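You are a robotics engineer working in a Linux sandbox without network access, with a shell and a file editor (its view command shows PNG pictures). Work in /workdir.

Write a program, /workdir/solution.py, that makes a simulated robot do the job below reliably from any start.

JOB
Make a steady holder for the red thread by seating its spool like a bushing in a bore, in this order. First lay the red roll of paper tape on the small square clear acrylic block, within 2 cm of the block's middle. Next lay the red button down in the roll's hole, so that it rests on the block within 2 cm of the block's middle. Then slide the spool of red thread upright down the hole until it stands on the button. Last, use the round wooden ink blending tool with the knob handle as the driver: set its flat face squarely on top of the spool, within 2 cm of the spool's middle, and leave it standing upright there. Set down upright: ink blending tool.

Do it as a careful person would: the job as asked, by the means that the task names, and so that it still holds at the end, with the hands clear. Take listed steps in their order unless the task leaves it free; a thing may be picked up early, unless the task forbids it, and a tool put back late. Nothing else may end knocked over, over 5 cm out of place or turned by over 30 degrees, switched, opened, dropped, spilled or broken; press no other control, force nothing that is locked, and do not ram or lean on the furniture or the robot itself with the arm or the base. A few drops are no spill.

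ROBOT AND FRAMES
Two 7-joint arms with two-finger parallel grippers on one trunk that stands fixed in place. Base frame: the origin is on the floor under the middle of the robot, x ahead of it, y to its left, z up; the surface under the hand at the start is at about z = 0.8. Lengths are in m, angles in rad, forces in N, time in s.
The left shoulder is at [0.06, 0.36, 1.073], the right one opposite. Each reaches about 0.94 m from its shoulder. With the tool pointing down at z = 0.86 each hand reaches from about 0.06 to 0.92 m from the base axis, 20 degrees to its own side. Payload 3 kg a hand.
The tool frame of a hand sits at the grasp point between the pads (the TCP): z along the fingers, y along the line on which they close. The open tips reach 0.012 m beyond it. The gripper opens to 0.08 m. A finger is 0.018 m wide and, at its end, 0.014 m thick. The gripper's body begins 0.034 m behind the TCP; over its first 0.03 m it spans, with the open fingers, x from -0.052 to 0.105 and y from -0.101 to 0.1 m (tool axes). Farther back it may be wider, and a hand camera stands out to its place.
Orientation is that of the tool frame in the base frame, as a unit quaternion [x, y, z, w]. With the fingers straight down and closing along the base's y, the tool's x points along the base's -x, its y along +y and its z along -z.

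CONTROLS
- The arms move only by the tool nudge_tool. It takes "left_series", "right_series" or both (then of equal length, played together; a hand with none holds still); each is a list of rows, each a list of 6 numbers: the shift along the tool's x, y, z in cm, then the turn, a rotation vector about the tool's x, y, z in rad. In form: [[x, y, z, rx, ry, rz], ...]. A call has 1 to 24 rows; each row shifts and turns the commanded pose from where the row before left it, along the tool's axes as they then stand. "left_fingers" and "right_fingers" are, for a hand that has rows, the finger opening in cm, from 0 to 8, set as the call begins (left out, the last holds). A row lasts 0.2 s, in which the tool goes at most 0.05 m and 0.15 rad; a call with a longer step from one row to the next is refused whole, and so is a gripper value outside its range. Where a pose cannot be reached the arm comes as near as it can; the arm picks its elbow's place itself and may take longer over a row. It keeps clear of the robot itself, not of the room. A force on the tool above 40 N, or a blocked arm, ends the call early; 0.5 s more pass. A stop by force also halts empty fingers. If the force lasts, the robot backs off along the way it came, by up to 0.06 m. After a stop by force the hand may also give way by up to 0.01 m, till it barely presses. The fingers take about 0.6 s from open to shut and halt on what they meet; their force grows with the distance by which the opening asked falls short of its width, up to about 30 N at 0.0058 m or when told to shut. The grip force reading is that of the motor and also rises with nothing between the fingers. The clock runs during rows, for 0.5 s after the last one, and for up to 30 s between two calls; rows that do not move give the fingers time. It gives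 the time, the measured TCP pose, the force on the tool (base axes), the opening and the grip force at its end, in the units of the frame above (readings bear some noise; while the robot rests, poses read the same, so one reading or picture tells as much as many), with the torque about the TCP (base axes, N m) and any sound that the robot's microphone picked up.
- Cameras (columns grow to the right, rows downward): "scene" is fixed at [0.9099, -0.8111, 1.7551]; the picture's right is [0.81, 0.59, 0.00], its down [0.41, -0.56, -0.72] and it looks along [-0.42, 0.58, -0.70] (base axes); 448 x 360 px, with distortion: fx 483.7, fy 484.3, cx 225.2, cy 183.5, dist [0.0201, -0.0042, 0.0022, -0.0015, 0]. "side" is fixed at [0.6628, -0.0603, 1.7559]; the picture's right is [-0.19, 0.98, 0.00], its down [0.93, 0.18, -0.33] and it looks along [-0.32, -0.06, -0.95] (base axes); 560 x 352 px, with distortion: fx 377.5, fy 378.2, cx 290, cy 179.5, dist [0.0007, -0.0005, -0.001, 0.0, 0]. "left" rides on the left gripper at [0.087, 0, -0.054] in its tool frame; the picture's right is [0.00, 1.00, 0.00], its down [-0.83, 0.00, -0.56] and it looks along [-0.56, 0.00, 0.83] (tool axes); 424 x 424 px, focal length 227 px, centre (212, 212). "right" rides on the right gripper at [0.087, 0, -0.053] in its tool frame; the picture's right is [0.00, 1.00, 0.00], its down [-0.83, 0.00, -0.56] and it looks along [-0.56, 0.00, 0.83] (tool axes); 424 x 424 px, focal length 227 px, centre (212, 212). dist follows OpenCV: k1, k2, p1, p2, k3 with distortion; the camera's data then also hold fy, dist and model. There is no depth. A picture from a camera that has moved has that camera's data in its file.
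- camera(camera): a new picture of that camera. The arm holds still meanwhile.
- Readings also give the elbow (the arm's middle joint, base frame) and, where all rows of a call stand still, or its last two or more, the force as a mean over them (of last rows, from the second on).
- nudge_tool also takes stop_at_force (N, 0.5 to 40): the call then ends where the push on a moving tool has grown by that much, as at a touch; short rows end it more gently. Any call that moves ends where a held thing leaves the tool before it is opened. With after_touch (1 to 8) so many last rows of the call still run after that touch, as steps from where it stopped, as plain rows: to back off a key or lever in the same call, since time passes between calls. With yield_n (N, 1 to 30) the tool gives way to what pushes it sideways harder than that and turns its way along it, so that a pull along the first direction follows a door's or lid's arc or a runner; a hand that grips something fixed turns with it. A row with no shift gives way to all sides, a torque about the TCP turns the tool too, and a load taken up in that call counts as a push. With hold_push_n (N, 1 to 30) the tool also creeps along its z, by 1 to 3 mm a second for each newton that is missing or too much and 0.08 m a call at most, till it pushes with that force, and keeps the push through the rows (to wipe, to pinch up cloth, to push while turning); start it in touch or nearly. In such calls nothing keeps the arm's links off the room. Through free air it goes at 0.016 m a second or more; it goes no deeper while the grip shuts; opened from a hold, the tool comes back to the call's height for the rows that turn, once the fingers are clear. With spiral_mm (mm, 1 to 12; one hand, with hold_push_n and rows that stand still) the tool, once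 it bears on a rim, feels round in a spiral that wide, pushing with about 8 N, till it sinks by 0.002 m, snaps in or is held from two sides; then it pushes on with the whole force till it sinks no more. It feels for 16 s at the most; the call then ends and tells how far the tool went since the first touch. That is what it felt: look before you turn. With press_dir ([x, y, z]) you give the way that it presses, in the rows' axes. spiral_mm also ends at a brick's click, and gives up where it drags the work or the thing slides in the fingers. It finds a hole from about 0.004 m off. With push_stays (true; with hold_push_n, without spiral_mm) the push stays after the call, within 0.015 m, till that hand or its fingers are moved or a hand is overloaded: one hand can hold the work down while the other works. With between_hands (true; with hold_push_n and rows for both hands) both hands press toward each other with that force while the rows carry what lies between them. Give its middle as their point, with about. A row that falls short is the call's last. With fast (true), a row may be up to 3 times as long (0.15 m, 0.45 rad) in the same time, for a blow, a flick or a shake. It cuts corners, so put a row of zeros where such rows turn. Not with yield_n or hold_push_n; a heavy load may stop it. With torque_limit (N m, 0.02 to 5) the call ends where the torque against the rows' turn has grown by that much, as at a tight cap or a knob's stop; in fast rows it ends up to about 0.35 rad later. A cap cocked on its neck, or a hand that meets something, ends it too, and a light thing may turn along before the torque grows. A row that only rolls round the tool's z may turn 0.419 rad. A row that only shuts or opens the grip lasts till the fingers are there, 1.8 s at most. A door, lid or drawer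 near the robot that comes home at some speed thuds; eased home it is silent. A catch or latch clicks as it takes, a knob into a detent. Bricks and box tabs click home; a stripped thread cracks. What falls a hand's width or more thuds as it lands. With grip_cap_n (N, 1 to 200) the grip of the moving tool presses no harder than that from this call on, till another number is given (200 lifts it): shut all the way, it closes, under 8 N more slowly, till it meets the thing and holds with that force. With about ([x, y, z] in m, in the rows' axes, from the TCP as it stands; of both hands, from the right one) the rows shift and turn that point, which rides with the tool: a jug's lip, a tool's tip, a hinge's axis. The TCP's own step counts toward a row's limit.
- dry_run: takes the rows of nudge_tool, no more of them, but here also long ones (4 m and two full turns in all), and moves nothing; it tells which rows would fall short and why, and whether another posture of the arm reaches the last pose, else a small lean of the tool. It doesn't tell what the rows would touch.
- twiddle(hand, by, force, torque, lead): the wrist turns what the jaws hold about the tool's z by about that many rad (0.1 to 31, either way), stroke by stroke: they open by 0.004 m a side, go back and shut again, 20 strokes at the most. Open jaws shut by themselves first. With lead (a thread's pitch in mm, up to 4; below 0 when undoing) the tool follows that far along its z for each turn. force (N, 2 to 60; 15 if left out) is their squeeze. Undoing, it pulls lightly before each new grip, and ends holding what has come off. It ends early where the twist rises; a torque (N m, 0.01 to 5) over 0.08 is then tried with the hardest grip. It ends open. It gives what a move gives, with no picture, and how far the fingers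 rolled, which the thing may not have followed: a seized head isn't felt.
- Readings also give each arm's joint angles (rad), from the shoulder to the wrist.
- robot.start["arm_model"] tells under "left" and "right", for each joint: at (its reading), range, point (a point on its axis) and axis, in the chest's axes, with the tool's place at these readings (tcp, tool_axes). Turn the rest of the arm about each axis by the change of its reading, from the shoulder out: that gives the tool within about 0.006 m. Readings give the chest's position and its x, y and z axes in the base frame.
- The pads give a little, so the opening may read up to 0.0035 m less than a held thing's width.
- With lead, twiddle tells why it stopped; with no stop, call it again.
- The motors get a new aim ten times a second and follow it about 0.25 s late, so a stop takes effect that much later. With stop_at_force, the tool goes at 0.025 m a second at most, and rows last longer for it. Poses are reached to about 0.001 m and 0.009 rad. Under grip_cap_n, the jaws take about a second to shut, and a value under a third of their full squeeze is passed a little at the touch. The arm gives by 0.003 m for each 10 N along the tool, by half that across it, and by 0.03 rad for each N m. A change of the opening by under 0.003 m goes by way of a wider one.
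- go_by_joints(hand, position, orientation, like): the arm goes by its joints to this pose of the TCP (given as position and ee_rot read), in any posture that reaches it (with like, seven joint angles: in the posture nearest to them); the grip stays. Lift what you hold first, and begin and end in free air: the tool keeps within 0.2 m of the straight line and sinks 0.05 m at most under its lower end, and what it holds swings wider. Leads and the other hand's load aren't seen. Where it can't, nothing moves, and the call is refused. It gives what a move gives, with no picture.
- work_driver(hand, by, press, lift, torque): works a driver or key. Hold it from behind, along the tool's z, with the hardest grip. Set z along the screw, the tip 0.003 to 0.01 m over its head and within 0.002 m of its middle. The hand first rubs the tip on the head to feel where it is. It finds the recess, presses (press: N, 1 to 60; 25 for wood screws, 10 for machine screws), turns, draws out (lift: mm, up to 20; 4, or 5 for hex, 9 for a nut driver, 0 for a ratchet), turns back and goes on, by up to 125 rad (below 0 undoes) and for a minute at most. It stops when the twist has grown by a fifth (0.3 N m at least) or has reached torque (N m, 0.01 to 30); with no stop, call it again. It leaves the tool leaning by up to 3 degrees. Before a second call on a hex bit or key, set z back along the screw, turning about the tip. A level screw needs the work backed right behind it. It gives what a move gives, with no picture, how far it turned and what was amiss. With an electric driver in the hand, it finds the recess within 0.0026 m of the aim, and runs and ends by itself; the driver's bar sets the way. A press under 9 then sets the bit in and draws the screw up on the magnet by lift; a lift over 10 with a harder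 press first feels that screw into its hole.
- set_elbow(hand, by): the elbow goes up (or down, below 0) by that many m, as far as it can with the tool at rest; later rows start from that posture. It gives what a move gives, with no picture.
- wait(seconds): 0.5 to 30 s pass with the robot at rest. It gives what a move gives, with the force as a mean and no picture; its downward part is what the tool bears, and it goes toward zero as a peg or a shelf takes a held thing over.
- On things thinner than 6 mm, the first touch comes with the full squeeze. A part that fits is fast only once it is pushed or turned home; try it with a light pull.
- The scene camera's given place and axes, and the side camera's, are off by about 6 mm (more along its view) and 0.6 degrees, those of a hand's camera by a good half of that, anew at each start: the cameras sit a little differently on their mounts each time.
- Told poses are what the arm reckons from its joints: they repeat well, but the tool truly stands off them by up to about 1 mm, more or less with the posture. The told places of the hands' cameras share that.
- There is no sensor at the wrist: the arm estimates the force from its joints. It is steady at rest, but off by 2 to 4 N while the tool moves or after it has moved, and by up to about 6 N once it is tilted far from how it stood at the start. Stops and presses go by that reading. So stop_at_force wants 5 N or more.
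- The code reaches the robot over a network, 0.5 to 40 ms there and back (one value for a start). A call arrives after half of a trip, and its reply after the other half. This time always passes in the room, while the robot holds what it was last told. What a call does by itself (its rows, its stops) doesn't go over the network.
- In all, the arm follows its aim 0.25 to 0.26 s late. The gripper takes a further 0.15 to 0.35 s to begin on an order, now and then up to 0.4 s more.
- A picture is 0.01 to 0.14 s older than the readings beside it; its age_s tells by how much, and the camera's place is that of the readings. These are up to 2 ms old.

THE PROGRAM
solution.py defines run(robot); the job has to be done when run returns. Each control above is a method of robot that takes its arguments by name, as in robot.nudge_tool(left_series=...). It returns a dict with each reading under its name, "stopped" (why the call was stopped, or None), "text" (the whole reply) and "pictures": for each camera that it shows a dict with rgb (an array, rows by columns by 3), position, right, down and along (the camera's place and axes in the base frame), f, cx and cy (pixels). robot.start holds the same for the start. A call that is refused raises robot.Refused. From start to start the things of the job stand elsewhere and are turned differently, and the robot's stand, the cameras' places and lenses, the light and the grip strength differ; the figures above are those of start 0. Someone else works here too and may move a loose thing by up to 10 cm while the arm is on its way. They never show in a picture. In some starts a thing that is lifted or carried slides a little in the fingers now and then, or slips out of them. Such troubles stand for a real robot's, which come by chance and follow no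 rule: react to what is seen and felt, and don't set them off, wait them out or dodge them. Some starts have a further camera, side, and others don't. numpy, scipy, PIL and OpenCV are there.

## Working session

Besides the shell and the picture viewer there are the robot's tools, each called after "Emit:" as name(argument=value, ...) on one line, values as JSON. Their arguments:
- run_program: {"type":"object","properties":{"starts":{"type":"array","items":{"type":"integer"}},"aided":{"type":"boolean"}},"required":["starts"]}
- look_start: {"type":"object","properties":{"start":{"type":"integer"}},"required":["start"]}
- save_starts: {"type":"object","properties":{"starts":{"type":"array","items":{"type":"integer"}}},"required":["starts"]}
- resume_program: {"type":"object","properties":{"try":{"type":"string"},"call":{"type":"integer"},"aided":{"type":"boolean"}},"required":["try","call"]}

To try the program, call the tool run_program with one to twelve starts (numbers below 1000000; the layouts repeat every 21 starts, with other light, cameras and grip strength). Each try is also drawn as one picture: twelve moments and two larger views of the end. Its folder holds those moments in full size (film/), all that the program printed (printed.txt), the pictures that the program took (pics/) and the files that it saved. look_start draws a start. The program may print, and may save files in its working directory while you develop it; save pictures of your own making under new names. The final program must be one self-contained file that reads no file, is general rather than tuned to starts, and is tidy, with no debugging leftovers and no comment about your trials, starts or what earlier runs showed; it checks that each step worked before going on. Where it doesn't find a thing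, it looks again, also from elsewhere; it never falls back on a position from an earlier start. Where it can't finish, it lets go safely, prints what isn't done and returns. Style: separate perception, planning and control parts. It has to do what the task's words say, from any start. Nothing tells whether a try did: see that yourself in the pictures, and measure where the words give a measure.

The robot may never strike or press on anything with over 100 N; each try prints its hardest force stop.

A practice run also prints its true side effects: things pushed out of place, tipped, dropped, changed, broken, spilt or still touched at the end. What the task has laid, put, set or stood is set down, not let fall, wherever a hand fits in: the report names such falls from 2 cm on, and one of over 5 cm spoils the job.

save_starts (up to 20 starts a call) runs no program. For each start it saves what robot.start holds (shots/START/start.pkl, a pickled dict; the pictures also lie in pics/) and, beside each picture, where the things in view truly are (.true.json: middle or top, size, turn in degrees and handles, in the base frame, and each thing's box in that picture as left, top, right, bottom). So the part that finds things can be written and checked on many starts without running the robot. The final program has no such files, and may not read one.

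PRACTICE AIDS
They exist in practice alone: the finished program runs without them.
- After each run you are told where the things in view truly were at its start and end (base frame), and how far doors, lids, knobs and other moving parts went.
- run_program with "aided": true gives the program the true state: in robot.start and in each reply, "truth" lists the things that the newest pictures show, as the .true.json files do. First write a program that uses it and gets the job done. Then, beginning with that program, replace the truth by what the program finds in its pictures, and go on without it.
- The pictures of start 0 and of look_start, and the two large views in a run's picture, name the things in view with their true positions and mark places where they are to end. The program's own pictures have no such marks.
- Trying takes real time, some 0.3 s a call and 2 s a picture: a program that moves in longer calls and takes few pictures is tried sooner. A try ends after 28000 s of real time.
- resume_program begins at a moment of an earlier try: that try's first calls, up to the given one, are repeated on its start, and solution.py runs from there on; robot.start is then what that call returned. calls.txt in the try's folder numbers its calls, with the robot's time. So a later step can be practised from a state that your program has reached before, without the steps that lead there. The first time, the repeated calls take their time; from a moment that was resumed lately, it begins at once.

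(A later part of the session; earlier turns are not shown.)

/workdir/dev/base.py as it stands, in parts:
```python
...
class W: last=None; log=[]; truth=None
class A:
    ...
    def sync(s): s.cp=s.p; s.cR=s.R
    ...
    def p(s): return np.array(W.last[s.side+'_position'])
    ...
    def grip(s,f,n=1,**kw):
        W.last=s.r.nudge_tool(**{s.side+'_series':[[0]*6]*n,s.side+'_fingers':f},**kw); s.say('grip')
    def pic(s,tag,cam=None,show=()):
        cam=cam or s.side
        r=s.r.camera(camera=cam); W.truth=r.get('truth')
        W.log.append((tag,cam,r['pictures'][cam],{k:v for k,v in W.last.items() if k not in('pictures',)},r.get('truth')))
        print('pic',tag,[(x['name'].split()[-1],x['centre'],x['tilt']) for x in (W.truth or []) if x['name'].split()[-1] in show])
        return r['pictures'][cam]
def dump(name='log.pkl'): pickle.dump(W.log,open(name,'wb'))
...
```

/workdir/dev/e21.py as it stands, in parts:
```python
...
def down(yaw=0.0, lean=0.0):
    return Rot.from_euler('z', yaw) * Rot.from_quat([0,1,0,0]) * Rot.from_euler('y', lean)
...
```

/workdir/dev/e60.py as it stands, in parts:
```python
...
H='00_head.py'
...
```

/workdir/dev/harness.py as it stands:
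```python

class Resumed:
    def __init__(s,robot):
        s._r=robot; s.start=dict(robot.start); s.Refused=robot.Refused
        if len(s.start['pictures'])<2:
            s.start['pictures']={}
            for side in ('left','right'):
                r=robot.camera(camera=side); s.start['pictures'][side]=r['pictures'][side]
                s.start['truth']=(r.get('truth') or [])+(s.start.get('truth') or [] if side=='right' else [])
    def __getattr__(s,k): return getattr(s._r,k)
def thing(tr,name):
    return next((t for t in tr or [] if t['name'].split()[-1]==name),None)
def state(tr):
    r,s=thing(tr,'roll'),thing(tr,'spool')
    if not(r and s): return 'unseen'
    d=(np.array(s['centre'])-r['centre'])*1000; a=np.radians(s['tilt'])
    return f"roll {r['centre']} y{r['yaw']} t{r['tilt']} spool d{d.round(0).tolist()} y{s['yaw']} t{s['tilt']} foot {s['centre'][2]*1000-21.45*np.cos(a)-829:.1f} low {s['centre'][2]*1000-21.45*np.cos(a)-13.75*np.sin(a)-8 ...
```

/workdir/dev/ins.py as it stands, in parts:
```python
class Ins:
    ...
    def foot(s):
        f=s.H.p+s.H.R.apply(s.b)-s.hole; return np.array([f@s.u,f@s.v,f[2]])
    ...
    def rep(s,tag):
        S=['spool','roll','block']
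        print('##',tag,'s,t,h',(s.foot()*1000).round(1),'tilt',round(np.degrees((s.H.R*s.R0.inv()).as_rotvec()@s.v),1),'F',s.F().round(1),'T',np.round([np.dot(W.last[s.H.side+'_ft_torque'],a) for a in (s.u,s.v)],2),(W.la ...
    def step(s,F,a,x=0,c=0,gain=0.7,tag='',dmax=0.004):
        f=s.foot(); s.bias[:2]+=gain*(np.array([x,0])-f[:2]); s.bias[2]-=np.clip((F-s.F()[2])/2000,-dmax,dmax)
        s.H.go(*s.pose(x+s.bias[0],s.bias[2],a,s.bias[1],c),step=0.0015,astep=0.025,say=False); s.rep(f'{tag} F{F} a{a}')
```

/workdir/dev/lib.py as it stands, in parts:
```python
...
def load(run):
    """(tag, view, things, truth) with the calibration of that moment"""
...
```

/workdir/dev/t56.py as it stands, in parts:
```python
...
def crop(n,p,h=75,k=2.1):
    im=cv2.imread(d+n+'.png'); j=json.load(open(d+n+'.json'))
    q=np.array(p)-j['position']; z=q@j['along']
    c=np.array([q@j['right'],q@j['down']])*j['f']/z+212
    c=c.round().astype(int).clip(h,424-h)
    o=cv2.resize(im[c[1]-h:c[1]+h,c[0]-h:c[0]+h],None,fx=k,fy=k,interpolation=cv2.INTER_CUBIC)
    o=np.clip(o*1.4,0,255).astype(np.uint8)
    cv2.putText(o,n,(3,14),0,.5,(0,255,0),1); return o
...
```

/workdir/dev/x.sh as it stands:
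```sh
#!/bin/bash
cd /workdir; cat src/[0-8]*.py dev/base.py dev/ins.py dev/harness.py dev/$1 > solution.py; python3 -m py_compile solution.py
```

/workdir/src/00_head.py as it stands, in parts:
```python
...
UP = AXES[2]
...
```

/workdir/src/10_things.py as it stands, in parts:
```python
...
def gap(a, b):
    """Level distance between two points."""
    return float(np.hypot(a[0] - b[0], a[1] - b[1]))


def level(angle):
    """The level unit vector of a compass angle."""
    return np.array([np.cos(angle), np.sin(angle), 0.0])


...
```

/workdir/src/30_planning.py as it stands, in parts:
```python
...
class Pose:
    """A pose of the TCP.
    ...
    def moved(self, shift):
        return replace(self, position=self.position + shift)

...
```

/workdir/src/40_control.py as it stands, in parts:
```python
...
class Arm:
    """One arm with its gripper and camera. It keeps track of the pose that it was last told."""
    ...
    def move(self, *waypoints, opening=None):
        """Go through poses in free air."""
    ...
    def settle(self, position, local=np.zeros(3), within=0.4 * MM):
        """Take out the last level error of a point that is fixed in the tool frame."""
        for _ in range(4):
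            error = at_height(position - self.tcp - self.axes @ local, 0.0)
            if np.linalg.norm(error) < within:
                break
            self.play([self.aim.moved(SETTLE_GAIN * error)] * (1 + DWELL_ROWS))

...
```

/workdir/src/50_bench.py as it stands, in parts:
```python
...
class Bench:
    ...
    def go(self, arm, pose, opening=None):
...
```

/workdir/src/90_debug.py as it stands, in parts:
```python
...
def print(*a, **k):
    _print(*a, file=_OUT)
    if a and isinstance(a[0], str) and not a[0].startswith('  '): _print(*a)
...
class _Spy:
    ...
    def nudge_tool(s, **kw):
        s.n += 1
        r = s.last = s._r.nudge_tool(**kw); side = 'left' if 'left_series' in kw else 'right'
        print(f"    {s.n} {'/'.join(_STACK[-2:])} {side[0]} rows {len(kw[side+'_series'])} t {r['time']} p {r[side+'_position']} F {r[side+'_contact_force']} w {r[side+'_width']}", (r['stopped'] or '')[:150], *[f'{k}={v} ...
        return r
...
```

```bash
cd /workdir; cat dev/e71.py; echo; cut -c1-260 runs/051*/printed.txt | grep -v '^pic' | head -40; echo; cut -c1-260 runs/050*/printed.txt | grep '##'; cat src/10_things.py | head -80
```

```text
def run(robot):
    rb=Resumed(robot); arm=Arm(rb,'left')
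    a=np.radians(32); d=np.radians(209-360); u=level(d); axis=u*np.sin(a)+UP*np.cos(a)
    edge=np.array([0.602,-0.063,0.843])+0.02145*axis+0.01375*(UP*np.sin(a)-u*np.cos(a)); b=np.array([0,0,0.0126])
    pose=Pose(edge+0.0126*UP-0.003*u,d)
    arm.move(pose.moved(0.03*UP),opening=0.0); arm.move(pose.moved(0.004*UP)); arm.settle(pose.position)
    W.last=arm.readings; H=A(robot,'left'); H.cp=arm.aim.position.copy(); H.cR=down(d)
    I=Ins(H,b,edge-0.003*u,sign=-1); I.R0=down(d); I.u=u; I.v=np.cross(UP,u); I.bias=I.foot(); I.rep('over')
    for F,x in ((8,0),(8,-2),(10,-4),(14,-6),(20,-8),(26,-9.5),(32,-11),(34,-12.5),(35,-14),(35,-15.5),(35,-17),(35,-18.5),(35,-20),(35,-21.5),(35,-23)):
        f=I.foot(); I.bias[0]+=0.3*(x/1000-f[0])+ (x-getattr(I,'x',0))/1000*0.7; I.x=x
        I.bias[1]+=0.5*(0-f[1]); I.bias[2]-=np.clip((F-I.F()[2])/2200,-0.004,0.004)
        H.go(*I.pose(I.bias[0],I.bias[2],0,I.bias[1]),step=0.001,say=False,hold=2); I.rep(f'F{F} x{x}')
        if W.last['stopped']: I.bias=I.foot()
        r=thing(W.last['truth'],'roll')
        if r and gap(r['centre'],[0.611,-0.058])>0.005: break
    H.pic('end'); H.go(H.p+[0,0,0.03],say=False,step=0.005); H.pic('up'); print(state(W.truth))
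    dump()

## over s,t,h [-0.1 -0.3  4.1] tilt 0.0 F [ 0.1  0.3 -0.1] T [ 0.   -0.12]  roll [0.611, -0.058, 0.822] y154.0 t0 spool d[-9.0, -5.0, 21.0] y1.0 t32 foot -4.2 low -0.5 w 0.0
## F8 x0 s,t,h [ 0.  -0.1  0.1] tilt 0.0 F [-0.  -1.3  0. ] T [ 0.21 -0.11]  roll [0.611, -0.058, 0.822] y154.0 t0 spool d[-9.0, -5.0, 21.0] y1.0 t32 foot -4.2 low -0.5 w 0.0
## F8 x-2 s,t,h [-1.8 -0.  -2.4] tilt -0.1 F [0.3 0.6 1.6] T [ 0.05 -0.15]  roll [0.612, -0.058, 0.822] y154.0 t1 spool d[-10.0, -4.0, 20.0] y0.0 t34 foot -4.8 low -1.5 w 0.0
## F10 x-4 s,t,h [-3.2  0.5 -2.5] tilt -0.1 F [2.1 0.  8.9] T [ 0.07 -0.26]  roll [0.614, -0.057, 0.822] y155.0 t1 spool d[-10.0, -5.0, 20.0] y-1.0 t35 foot -4.6 low -1.5 w 0.0
## F14 x-6 s,t,h [-6.   1.  -2.3] tilt -0.1 F [ 2.6  0.1 11.4] T [ 0.08 -0.29]  roll [0.616, -0.056, 0.822] y155.0 t2 spool d[-10.0, -5.0, 20.0] y-1.0 t34 foot -4.8 low -1.5 w 0.0
roll [0.617, -0.055, 0.822] y155.0 t2 spool d[-10.0, -5.0, 20.0] y-1.0 t35 foot -4.6 low -1.5

## in s,t,h [-1.2 -0.4 -4.2] tilt 31.9 F [-2.1  0.5 -1. ] T [ 0.11 -0.12]  roll [0.611, -0.058, 0.822] y155.0 t2 spool d[-9.0, -5.0, 21.0] y1.0 t33 foot -4.0 low -0.5 w 0.0264
##  F8 a0.5585053606381855 s,t,h [-0.7  0.3 -4.7] tilt 32.4 F [-1.6  0.1  4.7] T [-0.14 -0.03]  roll [0.611, -0.059, 0.822] y155.0 t1 spool d[-9.0, -5.0, 20.0] y0.0 t34 foot -4.8 low -1.5 w 0.0264
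##  F14 a0.5585053606381855 s,t,h [ 0.3  0.8 -5.1] tilt 32.5 F [-1.  -2.1 12.2] T [-0.14 -0.11]  roll [0.611, -0.059, 0.822] y156.0 t0 spool d[-9.0, -5.0, 20.0] y0.0 t35 foot -4.6 low -1.5 w 0.0264
##  F16 a0.5 s,t,h [ 0.6  1.4 -5.9] tilt 29.1 F [ 1.8  0.2 12.3] T [-0.01 -0.03]  roll [0.613, -0.059, 0.822] y156.0 t1 spool d[-10.0, -5.0, 20.0] y0.0 t34 foot -4.8 low -1.5 w 0.0264
##  F18 a0.44 s,t,h [ 1.   1.7 -6.8] tilt 25.9 F [ 2.6 -1.  14.9] T [ 0.07 -0.05]  roll [0.614, -0.059, 0.822] y156.0 t1 spool d[-9.0, -5.0, 20.0] y1.0 t33 foot -5.0 low -1.5 w 0.0264
##  F20 a0.38 s,t,h [ 0.9  1.9 -7.1] tilt 22.3 F [ 4.6 -0.4 18.7] T [ 0.08 -0.12]  roll [0.615, -0.059, 0.822] y156.0 t0 spool d[-9.0, -4.0, 20.0] y1.0 t30 foot -5.6 low -1.5 w 0.0264
##  F22 a0.32 s,t,h [ 0.7  1.6 -7.9] tilt 19.2 F [ 4.4  1.7 20.1] T [ 0.15 -0.08]  roll [0.616, -0.058, 0.822] y156.0 t0 spool d[-8.0, -4.0, 20.0] y1.0 t29 foot -5.8 low -1.4 w 0.0264
##  F25 a0.26 s,t,h [-0.3  0.9 -8.4] tilt 15.4 F [ 7.6  4.2 23.1] T [0.03 0.16]  roll [0.618, -0.056, 0.822] y156.0 t0 spool d[-8.0, -4.0, 20.0] y1.0 t28 foot -5.9 low -1.4 w 0.0266
##  F28 a0.2 s,t,h [ 0.3  0.7 -8.7] tilt 11.9 F [ 7.8  0.6 26.5] T [0.13 0.1 ]  roll [0.619, -0.055, 0.822] y156.0 t0 spool d[-8.0, -4.0, 20.0] y2.0 t27 foot -6.1 low -1.4 w 0.0266
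##  F30 a0.14 s,t,h [-2.9 -0.1 -9.4] tilt 8.9 F [ 4.5  1.7 29. ] T [0.09 0.17]  roll [0.623, -0.052, 0.822] y157.0 t0 spool d[-8.0, -3.0, 20.0] y2.0 t26 foot -6.3 low -1.3 w 0.0266
##  F30 a0.08 s,t,h [-0.9 -0.5 -9.7] tilt 5.2 F [ 5.9 -2.1 30.4] T [0.01 0.08]  roll [0.623, -0.052, 0.822] y157.0 t1 spool d[-8.0, -3.0, 20.0] y2.0 t26 foot -6.3 low -1.3 w 0.0266
##  F30 a0.03 s,t,h [-0.1 -0.8 -9.7] tilt 2.6 F [ 9.1 -3.1 29.7] T [0.22 0.17]  roll [0.623, -0.052, 0.822] y157.0 t1 spool d[-7.0, -3.0, 20.0] y2.0 t25 foot -6.4 low -1.3 w 0.0269
##  F30 a0 s,t,h [-2.3  0.2 -9.9] tilt 0.8 F [ 3.4 -2.1 29.9] T [0.26 0.18]  roll [0.627, -0.051, 0.822] y157.0 t2 spool d[-7.0, -3.0, 20.0] y3.0 t25 foot -6.4 low -1.3 w 0.0269
##  F30 a0 s,t,h [-2.1  0.2 -9.9] tilt 0.8 F [ 0.4 -1.  29.3] T [0.31 0.09]  roll [0.627, -0.051, 0.822] y157.0 t2 spool d[-8.0, -3.0, 20.0] y3.0 t25 foot -6.4 low -1.3 w 0.0269


# =====================================================================================
# The things
# =====================================================================================

# Colours as (green / red, blue / red, brightness against the table).
TABLE = (0.87, 0.70, 1.0)
TAPE = (0.41, 0.44, 1.05)
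TAPE_SIDE = (0.48, 0.45, 0.62)
CARDBOARD = (0.76, 0.58, 0.8)
HOLLOW = (0.84, 0.68, 0.48)
RED = (0.33, 0.28, 0.8)
WHITE = (0.99, 0.99, 1.3)
WOOD = (0.80, 0.57, 1.0)
FOAM = (0.91, 0.81, 0.6)


@dataclass(frozen=True)
class Shape:
    """A solid of revolution.

    The outline runs from the middle of the foot out, up and in to the middle of the top. Each
    entry is a point (radius, height) in mm and the colour of the band that leads to it.
    """
    name: str
    outline: tuple
    grip_height: float  # of the TCP over the foot
    grip_width: float   # what the gripper reads when it holds the thing there
    least_score: float  # a match below this is not the thing
    droop: float = None  # of its axis when it lies on its side; None if it does not tip over

    @property
    def tall(self):
        return self.droop is not None

    @property
    def radius(self):
        return MM * max(radius for radius, _, _ in self.outline)

    @property
    def height(self):
        return MM * max(height for _, height, _ in self.outline)


ROLL = Shape("tape roll", (
    (0, 0, None), (13.4, 0, HOLLOW), (15.5, 0, CARDBOARD), (20.8, 0, TAPE), (20.8, 15, TAPE_SIDE),
    (15.5, 15, TAPE), (13.4, 15, CARDBOARD), (0, 15, HOLLOW)),
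    grip_height=18 * MM, grip_width=40 * MM, least_score=0.72)
BUTTON = Shape("red button", (
    (0, 0, None), (10.2, 0, RED), (10.2, 3, RED), (0, 3, RED)),
    grip_height=13.8 * MM, grip_width=20.5 * MM, least_score=0.72)
SPOOL = Shape("thread spool", (
    (0, 0, None), (2.7, 0, HOLLOW), (13.8, 0, WHITE), (13.8, 4.3, WHITE), (12, 6.7, WHITE), (12, 35.9, RED),
    (13.8, 38.3, WHITE), (13.8, 42.6, WHITE), (2.7, 42.6, WHITE), (0, 42.6, HOLLOW)),
    grip_height=41 * MM, grip_width=27 * MM, least_score=0.72, droop=0.0)
TOOL = Shape("blending tool", (
    (0, 0, None), (15.8, 0, FOAM), (15.8, 9.4, FOAM), (15.5, 13.5, WOOD), (6, 16.5, WOOD), (5.2, 27, WOOD),
    (7.6, 39.5, WOOD), (10.3, 50.5, WOOD), (8.5, 61.5, WOOD), (3, 65, WOOD), (0, 65, WOOD)),
    grip_height=54 * MM, grip_width=19 * MM, least_score=0.6, droop=0.15)

SHAPES = (ROLL, BUTTON, SPOOL, TOOL)  # as they are stacked
BLOCK_SIDE = 48 * MM
BLOCK_HEIGHT = 10 * MM
CIRCLE = np.array([(np.cos(angle), np.sin(angle)) for angle in np.radians(np.arange(0, 360, 9))])


@dataclass(frozen=True)
class Body:
    """A shape somewhere: the middle of its foot and the way from there to its top."""
    shape: Shape
    foot: np.ndarray
    axis: np.ndarray = field(default_factory=UP.copy)
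    score: float = 0.0  # how well it matched the picture in which it was found

    def point(self, height):
        return self.foot + height * self.axis

    def ring(self, radius, height):
        """Points on a circle round the axis."""
```

```bash
cd /workdir; cat > dev/e73.py <<'EOF'
def run(robot):
    rb=Resumed(robot); arm=Arm(rb,'left')
    a=np.radians(32); d=np.radians(209-360); u=level(d); axis=u*np.sin(a)+UP*np.cos(a)
    edge=np.array([0.602,-0.063,0.843])+0.02145*axis+0.01375*(UP*np.sin(a)-u*np.cos(a)); b=np.array([0,0,0.0126])
    pose=Pose(edge+0.0126*UP+0.002*u,d)
    arm.move(pose.moved(0.03*UP),opening=0.0); arm.move(pose.moved(0.004*UP)); arm.settle(pose.position)
    W.last=arm.readings; H=A(robot,'left'); H.cp=arm.aim.position.copy(); H.cR=down(d)
    I=Ins(H,b,edge+0.002*u,sign=-1); I.R0=down(d); I.u=u; I.v=np.cross(UP,u); I.bias=I.foot(); I.rep('over')
    for F,x in ((8,0),(10,0),(18,-1),(26,-2),(32,-3),(34,-4),(34,-5.5),(35,-7),(35,-8.5),(35,-10),(35,-11.5),(35,-13),(35,-14.5),(35,-16),(35,-17.5),(35,-19),(35,-20.5),(35,-22),(35,-23.5),(35,-25),(35,-26.5)):
        f=I.foot(); I.bias[0]+=0.3*(getattr(I,'x',0)/1000-f[0])+ (x-getattr(I,'x',0))/1000; I.x=x
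        I.bias[1]+=0.5*(0-f[1]); I.bias[2]-=np.clip((F-I.F()[2])/2800,-0.003,0.003)
        H.go(*I.pose(I.bias[0],I.bias[2],0,I.bias[1]),step=0.001,say=False,hold=2); I.rep(f'F{F} x{x}')
        if W.last['stopped']: I.bias=I.foot()
        r=thing(W.last['truth'],'roll')
        if r and gap(r['centre'],[0.611,-0.058])>0.012: break
    H.pic('end'); H.go(H.p+[0,0,0.03],say=False,step=0.005); H.pic('up'); print(state(W.truth))
    dump()
EOF
dev/x.sh e73.py
```

```text
(no output)
```

Emit:
resume_program(try="048_start131", call=262, aided=true)

```text
start 131: the program ran to its end; ended at 530 s after 29 calls; force stops 0; side effects: none; picture: runs/053_start131/film.png
truly, at the start (base frame, m): red paper tape roll middle [0.449, -0.205, 0.807], turned 91.0 degrees; small acrylic block middle [0.612, -0.058, 0.809], turned -75.0 degrees; button middle [0.493, -0.133, 0.802], turned 178.0 degrees; thread spool middle [0.467, 0.376, 0.821], turned -129.0 degrees; ink blending tool middle [0.441, -0.08, 0.832], turned 130.0 degrees; large acrylic block middle [0.555, 0.225, 0.806], turned -82.0 degrees; white background card middle [0.57, 0.35, 0.8], turned -94.0 degrees; button middle [0.455, -0.25, 0.802], turned -90.0 degrees; cream note card middle [0.655, 0.225, 0.8], turned -87.0 degrees; medium silver snowflake middle [0.627, -0.048, 0.804], turned -88.0 degrees; white card panel middle [0.668, -0.055, 0.804], turned -129.0 degrees; large silver snowflake middle [0.684, -0.084, 0.804], turned -33.0 degrees; grid paper pad middle [0.674, -0.061, 0.802], turned -90.0 degrees; noel stamp middle [0.735, 0.32, 0.813], turned -100.0 degrees; small silver snowflake middle [0.669, -0.017, 0.804], turned -67.0 degrees; blue ink pad lid middle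 [0.755, 0.225, 0.812], turned -95.0 degrees
truly, at the end (base frame, m): red paper tape roll middle [0.622, -0.052, 0.823], turned 157.0 degrees; small acrylic block middle [0.614, -0.057, 0.809], turned -75.0 degrees; thread spool middle [0.618, -0.053, 0.842], turned 4.0 degrees; ink blending tool middle [0.446, -0.087, 0.832], turned -45.0 degrees; medium silver snowflake middle [0.629, -0.047, 0.804], turned -88.0 degrees; white card panel middle [0.67, -0.054, 0.804], turned -129.0 degrees; grid paper pad middle [0.676, -0.061, 0.802], turned -90.0 degrees; small silver snowflake middle [0.671, -0.017, 0.804], turned -67.0 degrees; large silver snowflake middle [0.686, -0.083, 0.804], turned -33.0 degrees; practice card middle [0.807, -0.192, 0.816], turned -100.0 degrees; aqua snowflake middle [0.783, -0.227, 0.817], turned -77.0 degrees; scratched cutting plate middle [0.802, -0.207, 0.814], turned -96.0 degrees; frosted base plate middle [0.803, -0.212, 0.807], turned -97.0 degrees; yellow plastic shim middle [0.809, -0.208, 0.812], turned -93.0 degrees; button middle [0.455, -0.25, 0.802], turned -90.0 degrees; cream note card middle [0.655, 0.225, 0.8], turned -87.0 degrees
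0 t29 foot -5.8 low -1.4 w 0.0
## F35 x-8.5 s,t,h [-8.4  1.2 -2.5] tilt 0.2 F [ 4.2 -0.9 32.2] T [ 0.07 -0.13]  roll [0.615, -0.057, 0.822] y156.0 t0 spool d[-7.0, -4.0, 20.0] y1.0 t28 foot -5.9 low -1.4 w 0.0
## F35 x-10 s,t,h [-9.8  1.4 -2.6] tilt 0.2 F [ 4.8 -1.1 33.3] T [ 0.06 -0.09]  roll [0.615, -0.056, 0.822] y156.0 t0 spool d[-7.0, -4.0, 20.0] y1.0 t26 foot -6.3 low -1.3 w 0.0
## F35 x-11.5 s,t,h [-11.6   1.1  -2.7] tilt 0.3 F [ 6.   1.2 35.4] T [-0.01 -0.08]  roll [0.616, -0.056, 0.822] y156.0 t0 spool d[-7.0, -4.0, 20.0] y1.0 t25 foot -6.4 low -1.3 w 0.0
## F35 x-13 s,t,h [-12.6   0.5  -2.9] tilt 0.3 F [ 5.7  1.  33.9] T [ 0.09 -0.02]  roll [0.616, -0.056, 0.822] y156.0 t0 spool d[-7.0, -3.0, 20.0] y2.0 t23 foot -6.7 low -1.1 w 0.0
## F35 x-14.5 s,t,h [-13.7  -0.3  -2.9] tilt 0.3 F [ 6.2 -0.9 33.5] T [ 0.18 -0.09]  roll [0.616, -0.056, 0.822] y156.0 t0 spool d[-7.0, -3.0, 20.0] y2.0 t22 foot -6.9 low -1.0 w 0.0
## F35 x-16 s,t,h [-15.   -0.6  -3.1] tilt 0.2 F [ 7.7 -2.2 36.4] T [ 0.08 -0.19]  roll [0.616, -0.056, 0.822] y156.0 t0 spool d[-6.0, -2.0, 20.0] y2.0 t21 foot -7.0 low -1.0 w 0.0
## F35 x-17.5 s,t,h [-16.2  -0.4  -3.4] tilt 0.2 F [ 9.  -2.1 35.8] T [ 0.1  -0.11]  roll [0.617, -0.056, 0.822] y156.0 t0 spool d[-6.0, -2.0, 20.0] y2.0 t20 foot -7.2 low -0.9 w 0.0
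## F35 x-19 s,t,h [-17.4  -0.2  -3.3] tilt 0.1 F [ 9.7 -2.4 34.8] T [ 0.12 -0.15]  roll [0.617, -0.056, 0.822] y156.0 t1 spool d[-6.0, -2.0, 20.0] y3.0 t19 foot -7.3 low -0.8 w 0.0
## F35 x-20.5 s,t,h [-19.8   0.   -3.6] tilt 0.1 F [ 9.8 -2.8 34.3] T [ 0.2  -0.14]  roll [0.618, -0.055, 0.822] y156.0 t1 spool d[-5.0, -2.0, 20.0] y3.0 t18 foot -7.4 low -0.6 w 0.0
## F35 x-22 s,t,h [-20.8   0.4  -3.6] tilt 0.1 F [10.9 -2.8 34.7] T [ 0.16 -0.19]  roll [0.619, -0.055, 0.822] y156.0 t1 spool d[-5.0, -2.0, 20.0] y3.0 t16 foot -7.6 low -0.4 w 0.0
## F35 x-23.5 s,t,h [-22.8   0.6  -3.7] tilt 0.1 F [10.3 -3.1 34.7] T [ 0.23 -0.24]  roll [0.619, -0.055, 0.822] y156.0 t3 spool d[-4.0, -2.0, 20.0] y3.0 t14 foot -7.8 low -0.1 w 0.0
## F35 x-25 s,t,h [-24.5   0.4  -3.8] tilt 0.1 F [ 8.7  0.3 35.7] T [ 0.12 -0.35]  roll [0.62, -0.055, 0.823] y156.0 t4 spool d[-4.0, -1.0, 19.0] y3.0 t13 foot -7.9 low 0.0 w 0.0
## F35 x-26.5 s,t,h [-26.3   0.3  -4. ] tilt 0.2 F [ 9.5  0.7 34.5] T [ 0.11 -0.15]  roll [0.62, -0.055, 0.823] y156.0 t5 spool d[-3.0, -1.0, 19.0] y3.0 t11 foot -8.1 low 0.3 w 0.0
pic end []
pic up []
roll [0.622, -0.052, 0.823] y157.0 t4 spool d[-4.0, -1.0, 19.0] y4.0 t14 foot -7.8 low -0.1
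```

```bash
cd /workdir; tail -32 runs/053_start131/calls.txt | cut -c1-200; grep '##' runs/053_start131/printed.txt | cut -c1-200 | head -12; ls runs/053_start131/pics | tail -4; grep -h -i "force stop" -r runs/*/printed.txt | head -3; ls dev/e*.py | tr '\n' ' '
```

```text
260 483.2 s nudge_tool
261 484.5 s nudge_tool
262 488.5 s nudge_tool
263 488.5 s camera
264 488.6 s camera
265 492.9 s nudge_tool
266 494.2 s nudge_tool
267 495.6 s nudge_tool
268 497.3 s nudge_tool
269 499.0 s nudge_tool
270 500.8 s nudge_tool
271 502.5 s nudge_tool
272 504.2 s nudge_tool
273 505.9 s nudge_tool
274 507.7 s nudge_tool
275 509.4 s nudge_tool
276 510.9 s nudge_tool
277 512.3 s nudge_tool
278 513.6 s nudge_tool
279 514.9 s nudge_tool
280 516.2 s nudge_tool
281 517.6 s nudge_tool
282 518.9 s nudge_tool
283 520.2 s nudge_tool
284 521.6 s nudge_tool
285 522.9 s nudge_tool
286 524.2 s nudge_tool
287 525.6 s nudge_tool
288 526.9 s nudge_tool
289 526.9 s camera
290 529.8 s nudge_tool
291 529.8 s camera
## over s,t,h [0.2 0.3 3.7] tilt 0.3 F [ 0.5 -0.3 -1. ] T [ 0.11 -0.09]  roll [0.611, -0.058, 0.822] y154.0 t0 spool d[-9.0, -5.0, 21.0] y1.0 t32 foot -4.2 low -0.5 w 0.0
## F8 x0 s,t,h [ 0.1 -0.5  1.1] tilt 0.3 F [-0.1  0.8  0.3] T [ 0.03 -0.13]  roll [0.611, -0.058, 0.822] y154.0 t0 spool d[-9.0, -5.0, 21.0] y1.0 t32 foot -4.2 low -0.5 w 0.0
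## F10 x0 s,t,h [ 0.3  0.3 -2.3] tilt 0.3 F [-0.9  1.1 -0.1] T [ 0.05 -0.26]  roll [0.611, -0.058, 0.822] y154.0 t0 spool d[-9.0, -5.0, 20.0] y0.0 t34 foot -4.8 low -1.5 w 0.0
## F18 x-1 s,t,h [-0.4  1.  -2.4] tilt 0.2 F [0.6 0.1 4.9] T [ 0.13 -0.29]  roll [0.612, -0.058, 0.822] y155.0 t1 spool d[-9.0, -5.0, 20.0] y-1.0 t35 foot -4.6 low -1.5 w 0.0
## F26 x-2 s,t,h [-1.3  1.6 -2.6] tilt 0.3 F [ 2.5 -0.9  9.9] T [ 0.11 -0.24]  roll [0.614, -0.057, 0.822] y155.0 t2 spool d[-10.0, -6.0, 20.0] y-1.0 t36 foot -4.4 low -1.4 w 0.0
## F32 x-3 s,t,h [-2.1  1.5 -2.4] tilt 0.3 F [ 3.8  0.6 14.5] T [-0.04 -0.15]  roll [0.614, -0.057, 0.822] y155.0 t2 spool d[-9.0, -6.0, 20.0] y-1.0 t35 foot -4.6 low -1.5 w 0.0
## F34 x-4 s,t,h [-3.8  1.3 -2.5] tilt 0.1 F [ 4.4  0.4 19.4] T [ 0.06 -0.09]  roll [0.614, -0.057, 0.822] y155.0 t2 spool d[-9.0, -5.0, 20.0] y-1.0 t33 foot -5.0 low -1.5 w 0.0
## F34 x-5.5 s,t,h [-6.1  1.2 -2.2] tilt 0.2 F [ 3.2 -0.5 23. ] T [ 0.2  -0.14]  roll [0.615, -0.057, 0.822] y156.0 t1 spool d[-9.0, -4.0, 20.0] y0.0 t30 foot -5.6 low -1.5 w 0.0
## F35 x-7 s,t,h [-7.7  1.4 -2.5] tilt 0.3 F [ 3.6 -1.6 28.8] T [ 0.14 -0.14]  roll [0.615, -0.057, 0.822] y156.0 t0 spool d[-8.0, -4.0, 20.0] y1.0 t29 foot -5.8 low -1.4 w 0.0
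## F35 x-8.5 s,t,h [-8.4  1.2 -2.5] tilt 0.2 F [ 4.2 -0.9 32.2] T [ 0.07 -0.13]  roll [0.615, -0.057, 0.822] y156.0 t0 spool d[-7.0, -4.0, 20.0] y1.0 t28 foot -5.9 low -1.4 w 0.0
## F35 x-10 s,t,h [-9.8  1.4 -2.6] tilt 0.2 F [ 4.8 -1.1 33.3] T [ 0.06 -0.09]  roll [0.615, -0.056, 0.822] y156.0 t0 spool d[-7.0, -4.0, 20.0] y1.0 t26 foot -6.3 low -1.3 w 0.0
## F35 x-11.5 s,t,h [-11.6   1.1  -2.7] tilt 0.3 F [ 6.   1.2 35.4] T [-0.01 -0.08]  roll [0.616, -0.056, 0.822] y156.0 t0 spool d[-7.0, -4.0, 20.0] y1.0 t25 foot -6.4 low -1.3 w 0.0
331_left.json
331_left.png
333_left.json
333_left.png
dev/e1.py dev/e10.py dev/e11.py dev/e12.py dev/e13.py dev/e14.py dev/e15.py dev/e16.py dev/e17.py dev/e18.py dev/e19.py dev/e2.py dev/e20.py dev/e21.py dev/e22.py dev/e23.py dev/e24.py dev/e3.py dev/e4.py dev/e5.py dev/e6.py dev/e60.py dev/e61.py dev/e7.py dev/e70.py dev/e71.py dev/e72.py dev/e73.py dev/e8.py dev/e9.py dev/ed.py 
```

```bash
cd /workdir; cat > dev/e74.py <<'EOF'
def run(robot):
    d=np.radians(209-360); u=level(d)
    W.last=robot.start; H=A(robot,'left')
    def rep(tag):
        l=W.last; F=np.array(l['left_contact_force'])
        print('##',tag,'p',((H.p-[0.611,-0.058,0.87])@u*1000).round(1),(H.p[2]*1000).round(1),'F',(F@u).round(1),F[2],(l['stopped'] or '')[:150],state(l['truth']))
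    def rows(r):
        W.last=robot.nudge_tool(left_series=[[x/10,0,z/10,0,0,0] for x,z in r])
    rep('start'); p0=H.p.copy()
    rows([(3,10)]); rep('pulse'); print(W.last['text'][:900])
    for extra in (14,18,22):
        H.sync(); H.cR=down(d)
        H.go(H.p+[0,0,0.006],down(d),say=False,hold=1); H.pic('up'); print(state(W.truth))
        s=thing(W.truth,'spool'); a=np.radians(s['tilt']); axis=u*np.sin(a)+UP*np.cos(a)
        edge=np.array(s['centre'])+0.02145*axis+0.01375*(UP*np.sin(a)-u*np.cos(a))
        H.go(edge+0.0126*UP+0.002*u,down(d),say=False,hold=2,step=0.003); rep('over')
        rows([(0.5,4)]*4+[(0,0)]); rep('pre')
        dz=(35-W.last['left_contact_force'][2])/2.0
        rows([(dz/8,dz/2)]*2+[(0,0)]); rep('pre')
        rows([(4,extra)]); rep(f'pulse {extra}')
    H.sync(); H.go(H.p+[0,0,0.03],say=False,step=0.005); H.pic('up'); print(state(W.truth))
    dump()
EOF
dev/x.sh e74.py
```

```text
(no output)
```

Emit:
resume_program(try="053_start131", call=283, aided=true)

```text
start 131: the program ran to its end; ended at 540 s after 21 calls; force stops 4, the hardest at 56 N; side effects: none; picture: runs/054_start131/film.png
truly, at the start (base frame, m): red paper tape roll middle [0.449, -0.205, 0.807], turned 91.0 degrees; small acrylic block middle [0.612, -0.058, 0.809], turned -75.0 degrees; button middle [0.493, -0.133, 0.802], turned 178.0 degrees; thread spool middle [0.467, 0.376, 0.821], turned -129.0 degrees; ink blending tool middle [0.441, -0.08, 0.832], turned 130.0 degrees; large acrylic block middle [0.555, 0.225, 0.806], turned -82.0 degrees; white background card middle [0.57, 0.35, 0.8], turned -94.0 degrees; button middle [0.455, -0.25, 0.802], turned -90.0 degrees; cream note card middle [0.655, 0.225,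 0.8], turned -87.0 degrees; medium silver snowflake middle [0.627, -0.048, 0.804], turned -88.0 degrees; white card panel middle [0.668, -0.055, 0.804], turned -129.0 degrees; large silver snowflake middle [0.684, -0.084, 0.804], turned -33.0 degrees; grid paper pad middle [0.674, -0.061, 0.802], turned -90.0 degrees; noel stamp middle [0.735, 0.32, 0.813], turned -100.0 degrees; small silver snowflake middle [0.669, -0.017, 0.804], turned -67.0 degrees; blue ink pad lid middle [0.755, 0.225, 0.812], turned -95.0 degrees
truly, at the end (base frame, m): red paper tape roll middle [0.648, -0.057, 0.821], turned 151.0 degrees; small acrylic block middle [0.614, -0.058, 0.809], turned -75.0 degrees; thread spool middle [0.648, -0.057, 0.84], turned 2.0 degrees; ink blending tool middle [0.446, -0.087, 0.832], turned -45.0 degrees; white card panel middle [0.67, -0.055, 0.804], turned -129.0 degrees; medium silver snowflake middle [0.629, -0.048, 0.804], turned -88.0 degrees; grid paper pad middle [0.675, -0.061, 0.802], turned -90.0 degrees; small silver snowflake middle [0.67, -0.018, 0.804], turned -67.0 degrees; large silver snowflake middle [0.686, -0.084, 0.804], turned -33.0 degrees; practice card middle [0.807, -0.193, 0.816], turned -100.0 degrees; scratched cutting plate middle [0.801, -0.207, 0.814], turned -96.0 degrees; aqua snowflake middle [0.782, -0.228, 0.817], turned -77.0 degrees; frosted base plate middle [0.802, -0.212, 0.807], turned -97.0 degrees; yellow plastic shim middle [0.808, -0.209, 0.812], turned -93.0 degrees; button middle [0.455, -0.25, 0.802], turned -90.0 degrees; cream note card middle [0.655, 0.225, 0.8], turned -87.0 degrees
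0, -0.0001], [0.0004, 0.0001, 1.0]]
stops so far: 1, the hardest at 47 N
stopped in row 1 (left hand): the force on the tool pa
pic up []
roll [0.622, -0.055, 0.822] y157.0 t1 spool d[-6.0, -2.0, 20.0] y3.0 t19 foot -7.3 low -0.8
## over p -7.6 878.1 F -0.1 2.4  roll [0.622, -0.055, 0.822] y157.0 t2 spool d[-6.0, -2.0, 20.0] y3.0 t20 foot -7.2 low -0.9
## pre p -9.7 877.7 F 4.3 29.9  roll [0.625, -0.056, 0.822] y157.0 t4 spool d[-6.0, -2.0, 20.0] y3.0 t19 foot -7.3 low -0.8
## pre p -10.4 877.7 F 4.1 33.2  roll [0.625, -0.056, 0.823] y157.0 t4 spool d[-5.0, -2.0, 19.0] y3.0 t19 foot -7.3 low -0.8
## pulse 14 p -11.5 877.5 F -0.2 3.0 stopped in row 1 (left hand): the force on the tool passed its limit at 44 N (the readings are from after the stop); the commanded pose is now the mea roll [0.629, -0.057, 0.823] y157.0 t5 spool d[-5.0, -3.0, 19.0] y3.0 t18 foot -7.4 low -0.6
pic up []
roll [0.629, -0.057, 0.823] y157.0 t6 spool d[-5.0, -3.0, 19.0] y3.0 t19 foot -7.3 low -0.8
## over p -14.7 878.4 F 0.4 0.2  roll [0.629, -0.057, 0.823] y157.0 t6 spool d[-5.0, -3.0, 19.0] y3.0 t19 foot -7.3 low -0.8
## pre p -17.6 877.6 F 1.9 24.3  roll [0.632, -0.058, 0.823] y157.0 t9 spool d[-5.0, -2.0, 19.0] y3.0 t17 foot -7.5 low -0.5
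## pre p -19.8 877.7 F 1.3 32.8  roll [0.632, -0.058, 0.823] y157.0 t12 spool d[-4.0, -2.0, 19.0] y3.0 t15 foot -7.7 low -0.3
## pulse 18 p -23.1 876.8 F -0.7 4.6 stopped in row 1 (left hand): the force on the tool passed its limit at 56 N (the readings are from after the stop); the commanded pose is now the mea roll [0.637, -0.058, 0.822] y155.0 t15 spool d[-4.0, -1.0, 19.0] y3.0 t12 foot -9.0 low -0.8
pic up []
roll [0.637, -0.058, 0.823] y155.0 t15 spool d[-4.0, -1.0, 18.0] y3.0 t13 foot -8.9 low -1.0
## over p -25.2 877.2 F 0.1 -0.8  roll [0.637, -0.058, 0.823] y155.0 t15 spool d[-4.0, -1.0, 18.0] y3.0 t13 foot -8.9 low -1.0
## pre p -30.9 875.2 F -3.8 20.8  roll [0.64, -0.059, 0.822] y154.0 t22 spool d[-2.0, 0.0, 19.0] y3.0 t8 foot -9.2 low -0.2
## pre p -32.1 874.0 F 0.2 -0.2 stopped in row 3 (left hand): the force on the tool passed its limit at 40 N (the readings are from after the stop); the commanded pose is now the mea roll [0.645, -0.057, 0.821] y152.0 t29 spool d[-1.0, 1.0, 19.0] y3.0 t2 foot -10.4 low 0.1
## pulse 22 p -36.1 872.8 F 4.2 32.9  roll [0.649, -0.059, 0.82] y151.0 t29 spool d[-1.0, 1.0, 20.0] y3.0 t3 foot -10.4 low -0.1
pic up []
roll [0.648, -0.057, 0.821] y151.0 t29 spool d[0.0, 0.0, 19.0] y2.0 t1 foot -10.4 low 0.3
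```

```bash
cd /workdir; grep -A12 "^## pulse p" runs/054*/printed.txt | cut -c1-420 | head -24; cat > dev/e75.py <<'EOF'
def run(robot):
    d=np.radians(209-360); u=level(d); v=np.cross(UP,u)
    W.last=robot.start; H=A(robot,'left')
    def rep(tag):
        l=W.last; F=np.array(l['left_contact_force']); q=H.p-[0.611,-0.058,0.87]
        print('##',tag,'p',(q@u*1000).round(1),(q@v*1000).round(1),(H.p[2]*1000).round(1),'F',(F@u).round(1),(F@v).round(1),F[2],(l['stopped'] or '')[55:80],state(l['truth']))
    def rows(r):
        W.last=robot.nudge_tool(left_series=[[x/10,y/10,z/10,0,0,0] for x,y,z in r])
    rep('start')
    rows([(3.4,-6,25)]); rep('pulse')
    for i in range(5):
        s=thing(W.last['truth'],'roll')
        if s and gap(s['centre'],[0.614,-0.057])>0.010: break
        k=(33-W.last['left_contact_force'][2])/35
        rows([(2.4*k/4,-5*k/4,21*k/4)]*4+[(0,0,0)]*2); rep('pre')
        if W.last['stopped']: continue
        rows([(3.6,-6.3,27)]); rep(f'pulse')
    H.sync(); H.go(H.p+[0,0,0.03],say=False,step=0.005); H.pic('up'); print(state(W.truth))
    dump()
EOF
dev/x.sh e75.py
```

```text
## pulse p -7.4 879.2 F 0.9 2.3 stopped in row 1 (left hand): the force on the tool passed its limit at 47 N (the readings are from after the stop); the commanded pose is now the mea roll [0.621, -0.055, 0.822] y157.0 t1 spool d[-5.0, -2.0, 20.0] y3.0 t18 foot -7.4 low -0.6
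time: 521.0
left_position: [0.6172, -0.054, 0.8792]
left_ee_rot: [0.968, 0.25, 0.004, 0.006]
left_contact_force: [-0.2, -1.5, 2.3]
left_ft_torque: [-0.01, 0.16, -0.16]
left_width: 0.0
left_finger_force: 0.2
left_joint angles: [0.393, 0.679, 0.293, 1.621, -0.241, 0.86, -1.857]
left_elbow: [0.291, 0.239, 1.2688]
right_position: [0.3318, -0.6202, 1.1201]
right_ee_rot: [0.295, 0.956, -0.003, 0.001]
right_contact_force: [2.8, 1.6, 1.0]
```

Emit:
resume_program(try="053_start131", call=283, aided=true)

```text
start 131: the program ran to its end; ended at 533 s after 11 calls; force stops 5, the hardest at 57 N; side effects: none; picture: runs/055_start131/film.png
truly, at the start (base frame, m): red paper tape roll middle [0.449, -0.205, 0.807], turned 91.0 degrees; small acrylic block middle [0.612, -0.058, 0.809], turned -75.0 degrees; button middle [0.493, -0.133, 0.802], turned 178.0 degrees; thread spool middle [0.467, 0.376, 0.821], turned -129.0 degrees; ink blending tool middle [0.441, -0.08, 0.832], turned 130.0 degrees; large acrylic block middle [0.555, 0.225, 0.806], turned -82.0 degrees; white background card middle [0.57, 0.35, 0.8], turned -94.0 degrees; button middle [0.455, -0.25, 0.802], turned -90.0 degrees; cream note card middle [0.655, 0.225, 0.8], turned -87.0 degrees; medium silver snowflake middle [0.627, -0.048, 0.804], turned -88.0 degrees; white card panel middle [0.668, -0.055, 0.804], turned -129.0 degrees; large silver snowflake middle [0.684, -0.084, 0.804], turned -33.0 degrees; grid paper pad middle [0.674, -0.061, 0.802], turned -90.0 degrees; noel stamp middle [0.735, 0.32, 0.813], turned -100.0 degrees; small silver snowflake middle [0.669, -0.017, 0.804], turned -67.0 degrees; blue ink pad lid middle [0.755, 0.225, 0.812], turned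 -95.0 degrees
truly, at the end (base frame, m): red paper tape roll middle [0.627, -0.057, 0.823], turned 156.0 degrees; small acrylic block middle [0.614, -0.058, 0.809], turned -75.0 degrees; thread spool middle [0.621, -0.058, 0.842], turned 2.0 degrees; ink blending tool middle [0.446, -0.087, 0.832], turned -45.0 degrees; medium silver snowflake middle [0.629, -0.047, 0.804], turned -88.0 degrees; white card panel middle [0.67, -0.055, 0.804], turned -129.0 degrees; grid paper pad middle [0.675, -0.061, 0.802], turned -90.0 degrees; small silver snowflake middle [0.671, -0.017, 0.804], turned -67.0 degrees; large silver snowflake middle [0.686, -0.084, 0.804], turned -33.0 degrees; practice card middle [0.807, -0.193, 0.816], turned -100.0 degrees; aqua snowflake middle [0.783, -0.228, 0.817], turned -77.0 degrees; scratched cutting plate middle [0.802, -0.207, 0.814], turned -96.0 degrees; frosted base plate middle [0.803, -0.212, 0.807], turned -97.0 degrees; yellow plastic shim middle [0.809, -0.209, 0.812], turned -93.0 degrees; button middle [0.455, -0.25, 0.802], turned -90.0 degrees; cream note card middle [0.655, 0.225, 0.8], turned -87.0 degrees
## start p -5.3 -0.5 877.6 F 9.7 -2.4 34.8  roll [0.617, -0.056, 0.822] y156.0 t1 spool d[-6.0, -2.0, 20.0] y3.0 t19 foot -7.3 low -0.8
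## pulse p -7.0 -0.0 878.9 F 0.0 1.5 2.0 sed its limit at 55 N (th roll [0.617, -0.056, 0.822] y156.0 t1 spool d[-5.0, -2.0, 20.0] y3.0 t18 foot -7.4 low -0.6
## pre p -7.0 -0.1 877.5 F 7.2 -4.3 32.8  roll [0.618, -0.056, 0.822] y156.0 t2 spool d[-6.0, -2.0, 20.0] y2.0 t18 foot -7.4 low -0.6
## pulse p -9.0 1.0 877.9 F 0.4 -1.0 12.7 sed its limit at 54 N (th roll [0.618, -0.056, 0.822] y156.0 t2 spool d[-6.0, -2.0, 20.0] y2.0 t18 foot -7.4 low -0.6
## pre p -8.7 0.6 877.8 F 4.0 -3.3 24.1  roll [0.618, -0.056, 0.823] y156.0 t3 spool d[-6.0, -1.0, 19.0] y2.0 t19 foot -7.3 low -0.8
## pulse p -9.5 2.5 878.0 F 1.9 -1.3 5.5 sed its limit at 44 N (th roll [0.619, -0.056, 0.823] y156.0 t3 spool d[-6.0, -2.0, 19.0] y2.0 t19 foot -7.3 low -0.8
## pre p -10.9 2.5 877.7 F 4.5 -1.6 29.5  roll [0.62, -0.056, 0.823] y156.0 t4 spool d[-6.0, -2.0, 19.0] y2.0 t18 foot -7.4 low -0.6
## pulse p -13.3 2.8 878.0 F -0.5 -2.5 14.2 sed its limit at 57 N (th roll [0.623, -0.056, 0.823] y156.0 t4 spool d[-5.0, -1.0, 19.0] y2.0 t18 foot -7.4 low -0.6
## pre p -13.5 3.0 877.7 F 2.3 -4.0 23.1  roll [0.623, -0.056, 0.823] y156.0 t6 spool d[-5.0, -2.0, 19.0] y2.0 t18 foot -7.4 low -0.6
## pulse p -16.7 5.2 877.7 F 1.8 -0.4 6.8 sed its limit at 44 N (th roll [0.627, -0.057, 0.823] y156.0 t7 spool d[-6.0, -1.0, 19.0] y2.0 t17 foot -7.5 low -0.5
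pic up []
roll [0.627, -0.057, 0.823] y156.0 t7 spool d[-6.0, -1.0, 19.0] y2.0 t18 foot -7.4 low -0.6
```

```bash
cd /workdir; ls runs/055_start131 runs/055_start131/film runs/055_start131/pics | tail -30; python3 - <<'EOF'
import pickle
L=pickle.load(open('runs/055_start131/log.pkl','rb'))
print([t for t in L[-1][4] if t['name'].split()[-1] in('roll','spool','button')])
from PIL import Image
import numpy as np
im=Image.fromarray(np.asarray(L[-1][2]['rgb'],dtype='uint8'))
im.crop((112,120,312,320)).resize((800,800),Image.LANCZOS).save('dev/s.png')
EOF
```

```text
runs/055_start131:
calls.txt
film
film.png
log.pkl
pics
printed.txt
solution.py

runs/055_start131/film:
00_519s.png
01_519s.png
02_519s.png
03_519s.png
04_519s.png
05_519s.png
06_533s.png
07_533s.png
08_533s.png
09_533s.png
10_533s.png
11_533s.png

runs/055_start131/pics:
338_left.json
338_left.png
[{'name': 'red paper tape roll', 'centre': [0.627, -0.057, 0.823], 'size': [0.042, 0.04, 0.015], 'yaw': 156.0, 'tilt': 7, 'foot_top_z': [0.812, 0.834]}, {'name': 'thread spool', 'centre': [0.621, -0.058, 0.842], 'size': [0.028, 0.028, 0.043], 'yaw': 2.0, 'tilt': 18, 'foot_top_z': [0.816, 0.868]}, {'name': 'button', 'centre': [0.455, -0.25, 0.802], 'size': [0.022, 0.021, 0.004], 'yaw': -90.0, 'tilt': 0, 'foot_top_z': [0.8, 0.804]}]
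```

View /workdir/dev/s.png

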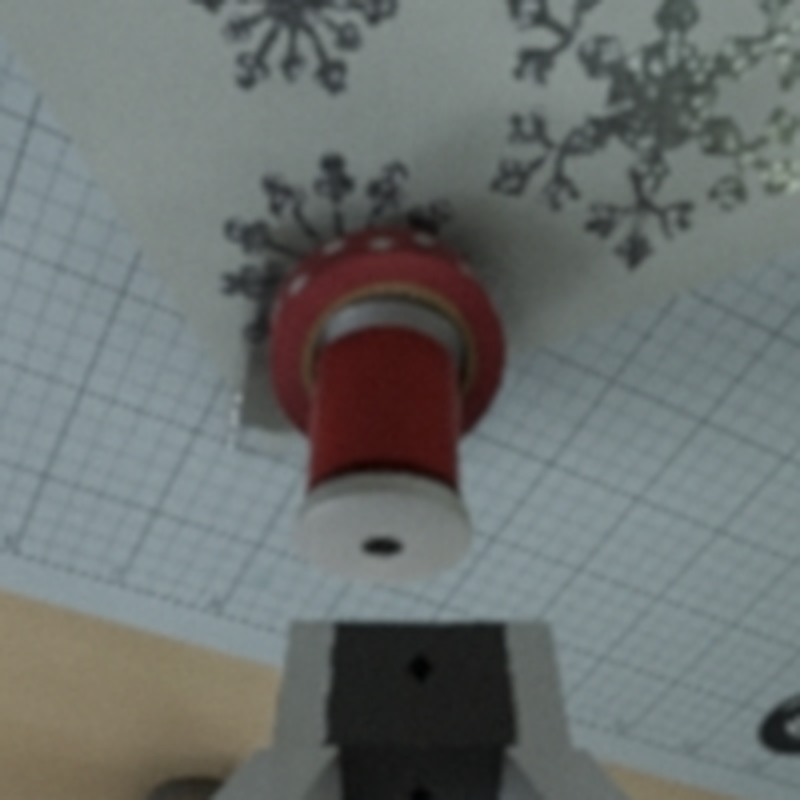

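```bash
cd /workdir; cat > dev/e76.py <<'EOF'
def run(robot):
    d=np.radians(209-360); u=level(d); hd=d+np.pi/2
    W.last=robot.start; H=A(robot,'left')
    W.last=robot.nudge_tool(left_series=[[-0.1,0.25,-1.05,0,0,0]]*2+[[0,0,-1.5,0,0,0]]*2); H.pic('up'); print(state(W.truth))
    s=thing(W.truth,'spool'); r=thing(W.truth,'roll'); a=np.radians(s['tilt']); axis=u*np.sin(a)+UP*np.cos(a)
    class St:
        def __init__(s): s.start=dict(W.last); s.start['arm_model']=AM; s.start['pictures']={}; s.Refused=robot.Refused
        def __getattr__(s,k): return getattr(robot,k)
    foot=np.array(s['centre'])-0.02145*axis
    R0=down(hd); Rt=Rot.from_rotvec(np.cross(UP,u)*a)*R0
    edge=np.array([r['centre'][0],r['centre'][1],0.829])+0.0198*u
    ax=(edge-foot)@axis; rad=(edge-foot)@(u*np.cos(a)-UP*np.sin(a)); print('edge',ax,rad)
    tcp=foot+(ax+0.012)*axis
    H.sync(); H.cR=down(d); H.go(tcp+0.05*axis,R0,f=3.8,say=False); H.go(tcp+0.05*axis,Rt,say=False,hold=1); H.settle(tcp+0.05*axis)
    H.go(H.cp-0.046*axis,step=0.008,say=False,hold=2); H.settle(tcp+0.004*axis); H.pic('down'); print(state(W.truth))
    H.grip(2.8,n=4); print(state(W.last['truth']))
    b=Rt.inv().apply(edge-tcp); print('b',b)
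    I=Ins(H,b,edge,sign=-1); I.R0=R0; I.u=u; I.v=np.cross(UP,u)
    f=H.cp+Rt.apply(b)-edge; I.bias=np.array([f@u,f@I.v,f[2]]); I.rep('in')
    for F,aa in [(10,a)]*2+[(20,a),(28,a),(33,a)]+[(34,a-0.035*i) for i in range(1,15)]:
        I.step(F,aa,0,gain=0.6,dmax=0.005)
        if W.last['stopped']: I.bias=I.foot()
        r=thing(W.last['truth'],'roll'); s=thing(W.last['truth'],'spool')
        if r and gap(r['centre'],[0.614,-0.057])>0.013: break
    H.pic('end'); H.sync(); H.go(H.p+[0,0,0.001],f=4.5,say=False,hold=4); H.go(H.p+[0,0,0.05],say=False,step=0.01); H.pic('up'); print(state(W.truth))
    dump()
EOF
dev/x.sh e76.py
```

```text
(no output)
```

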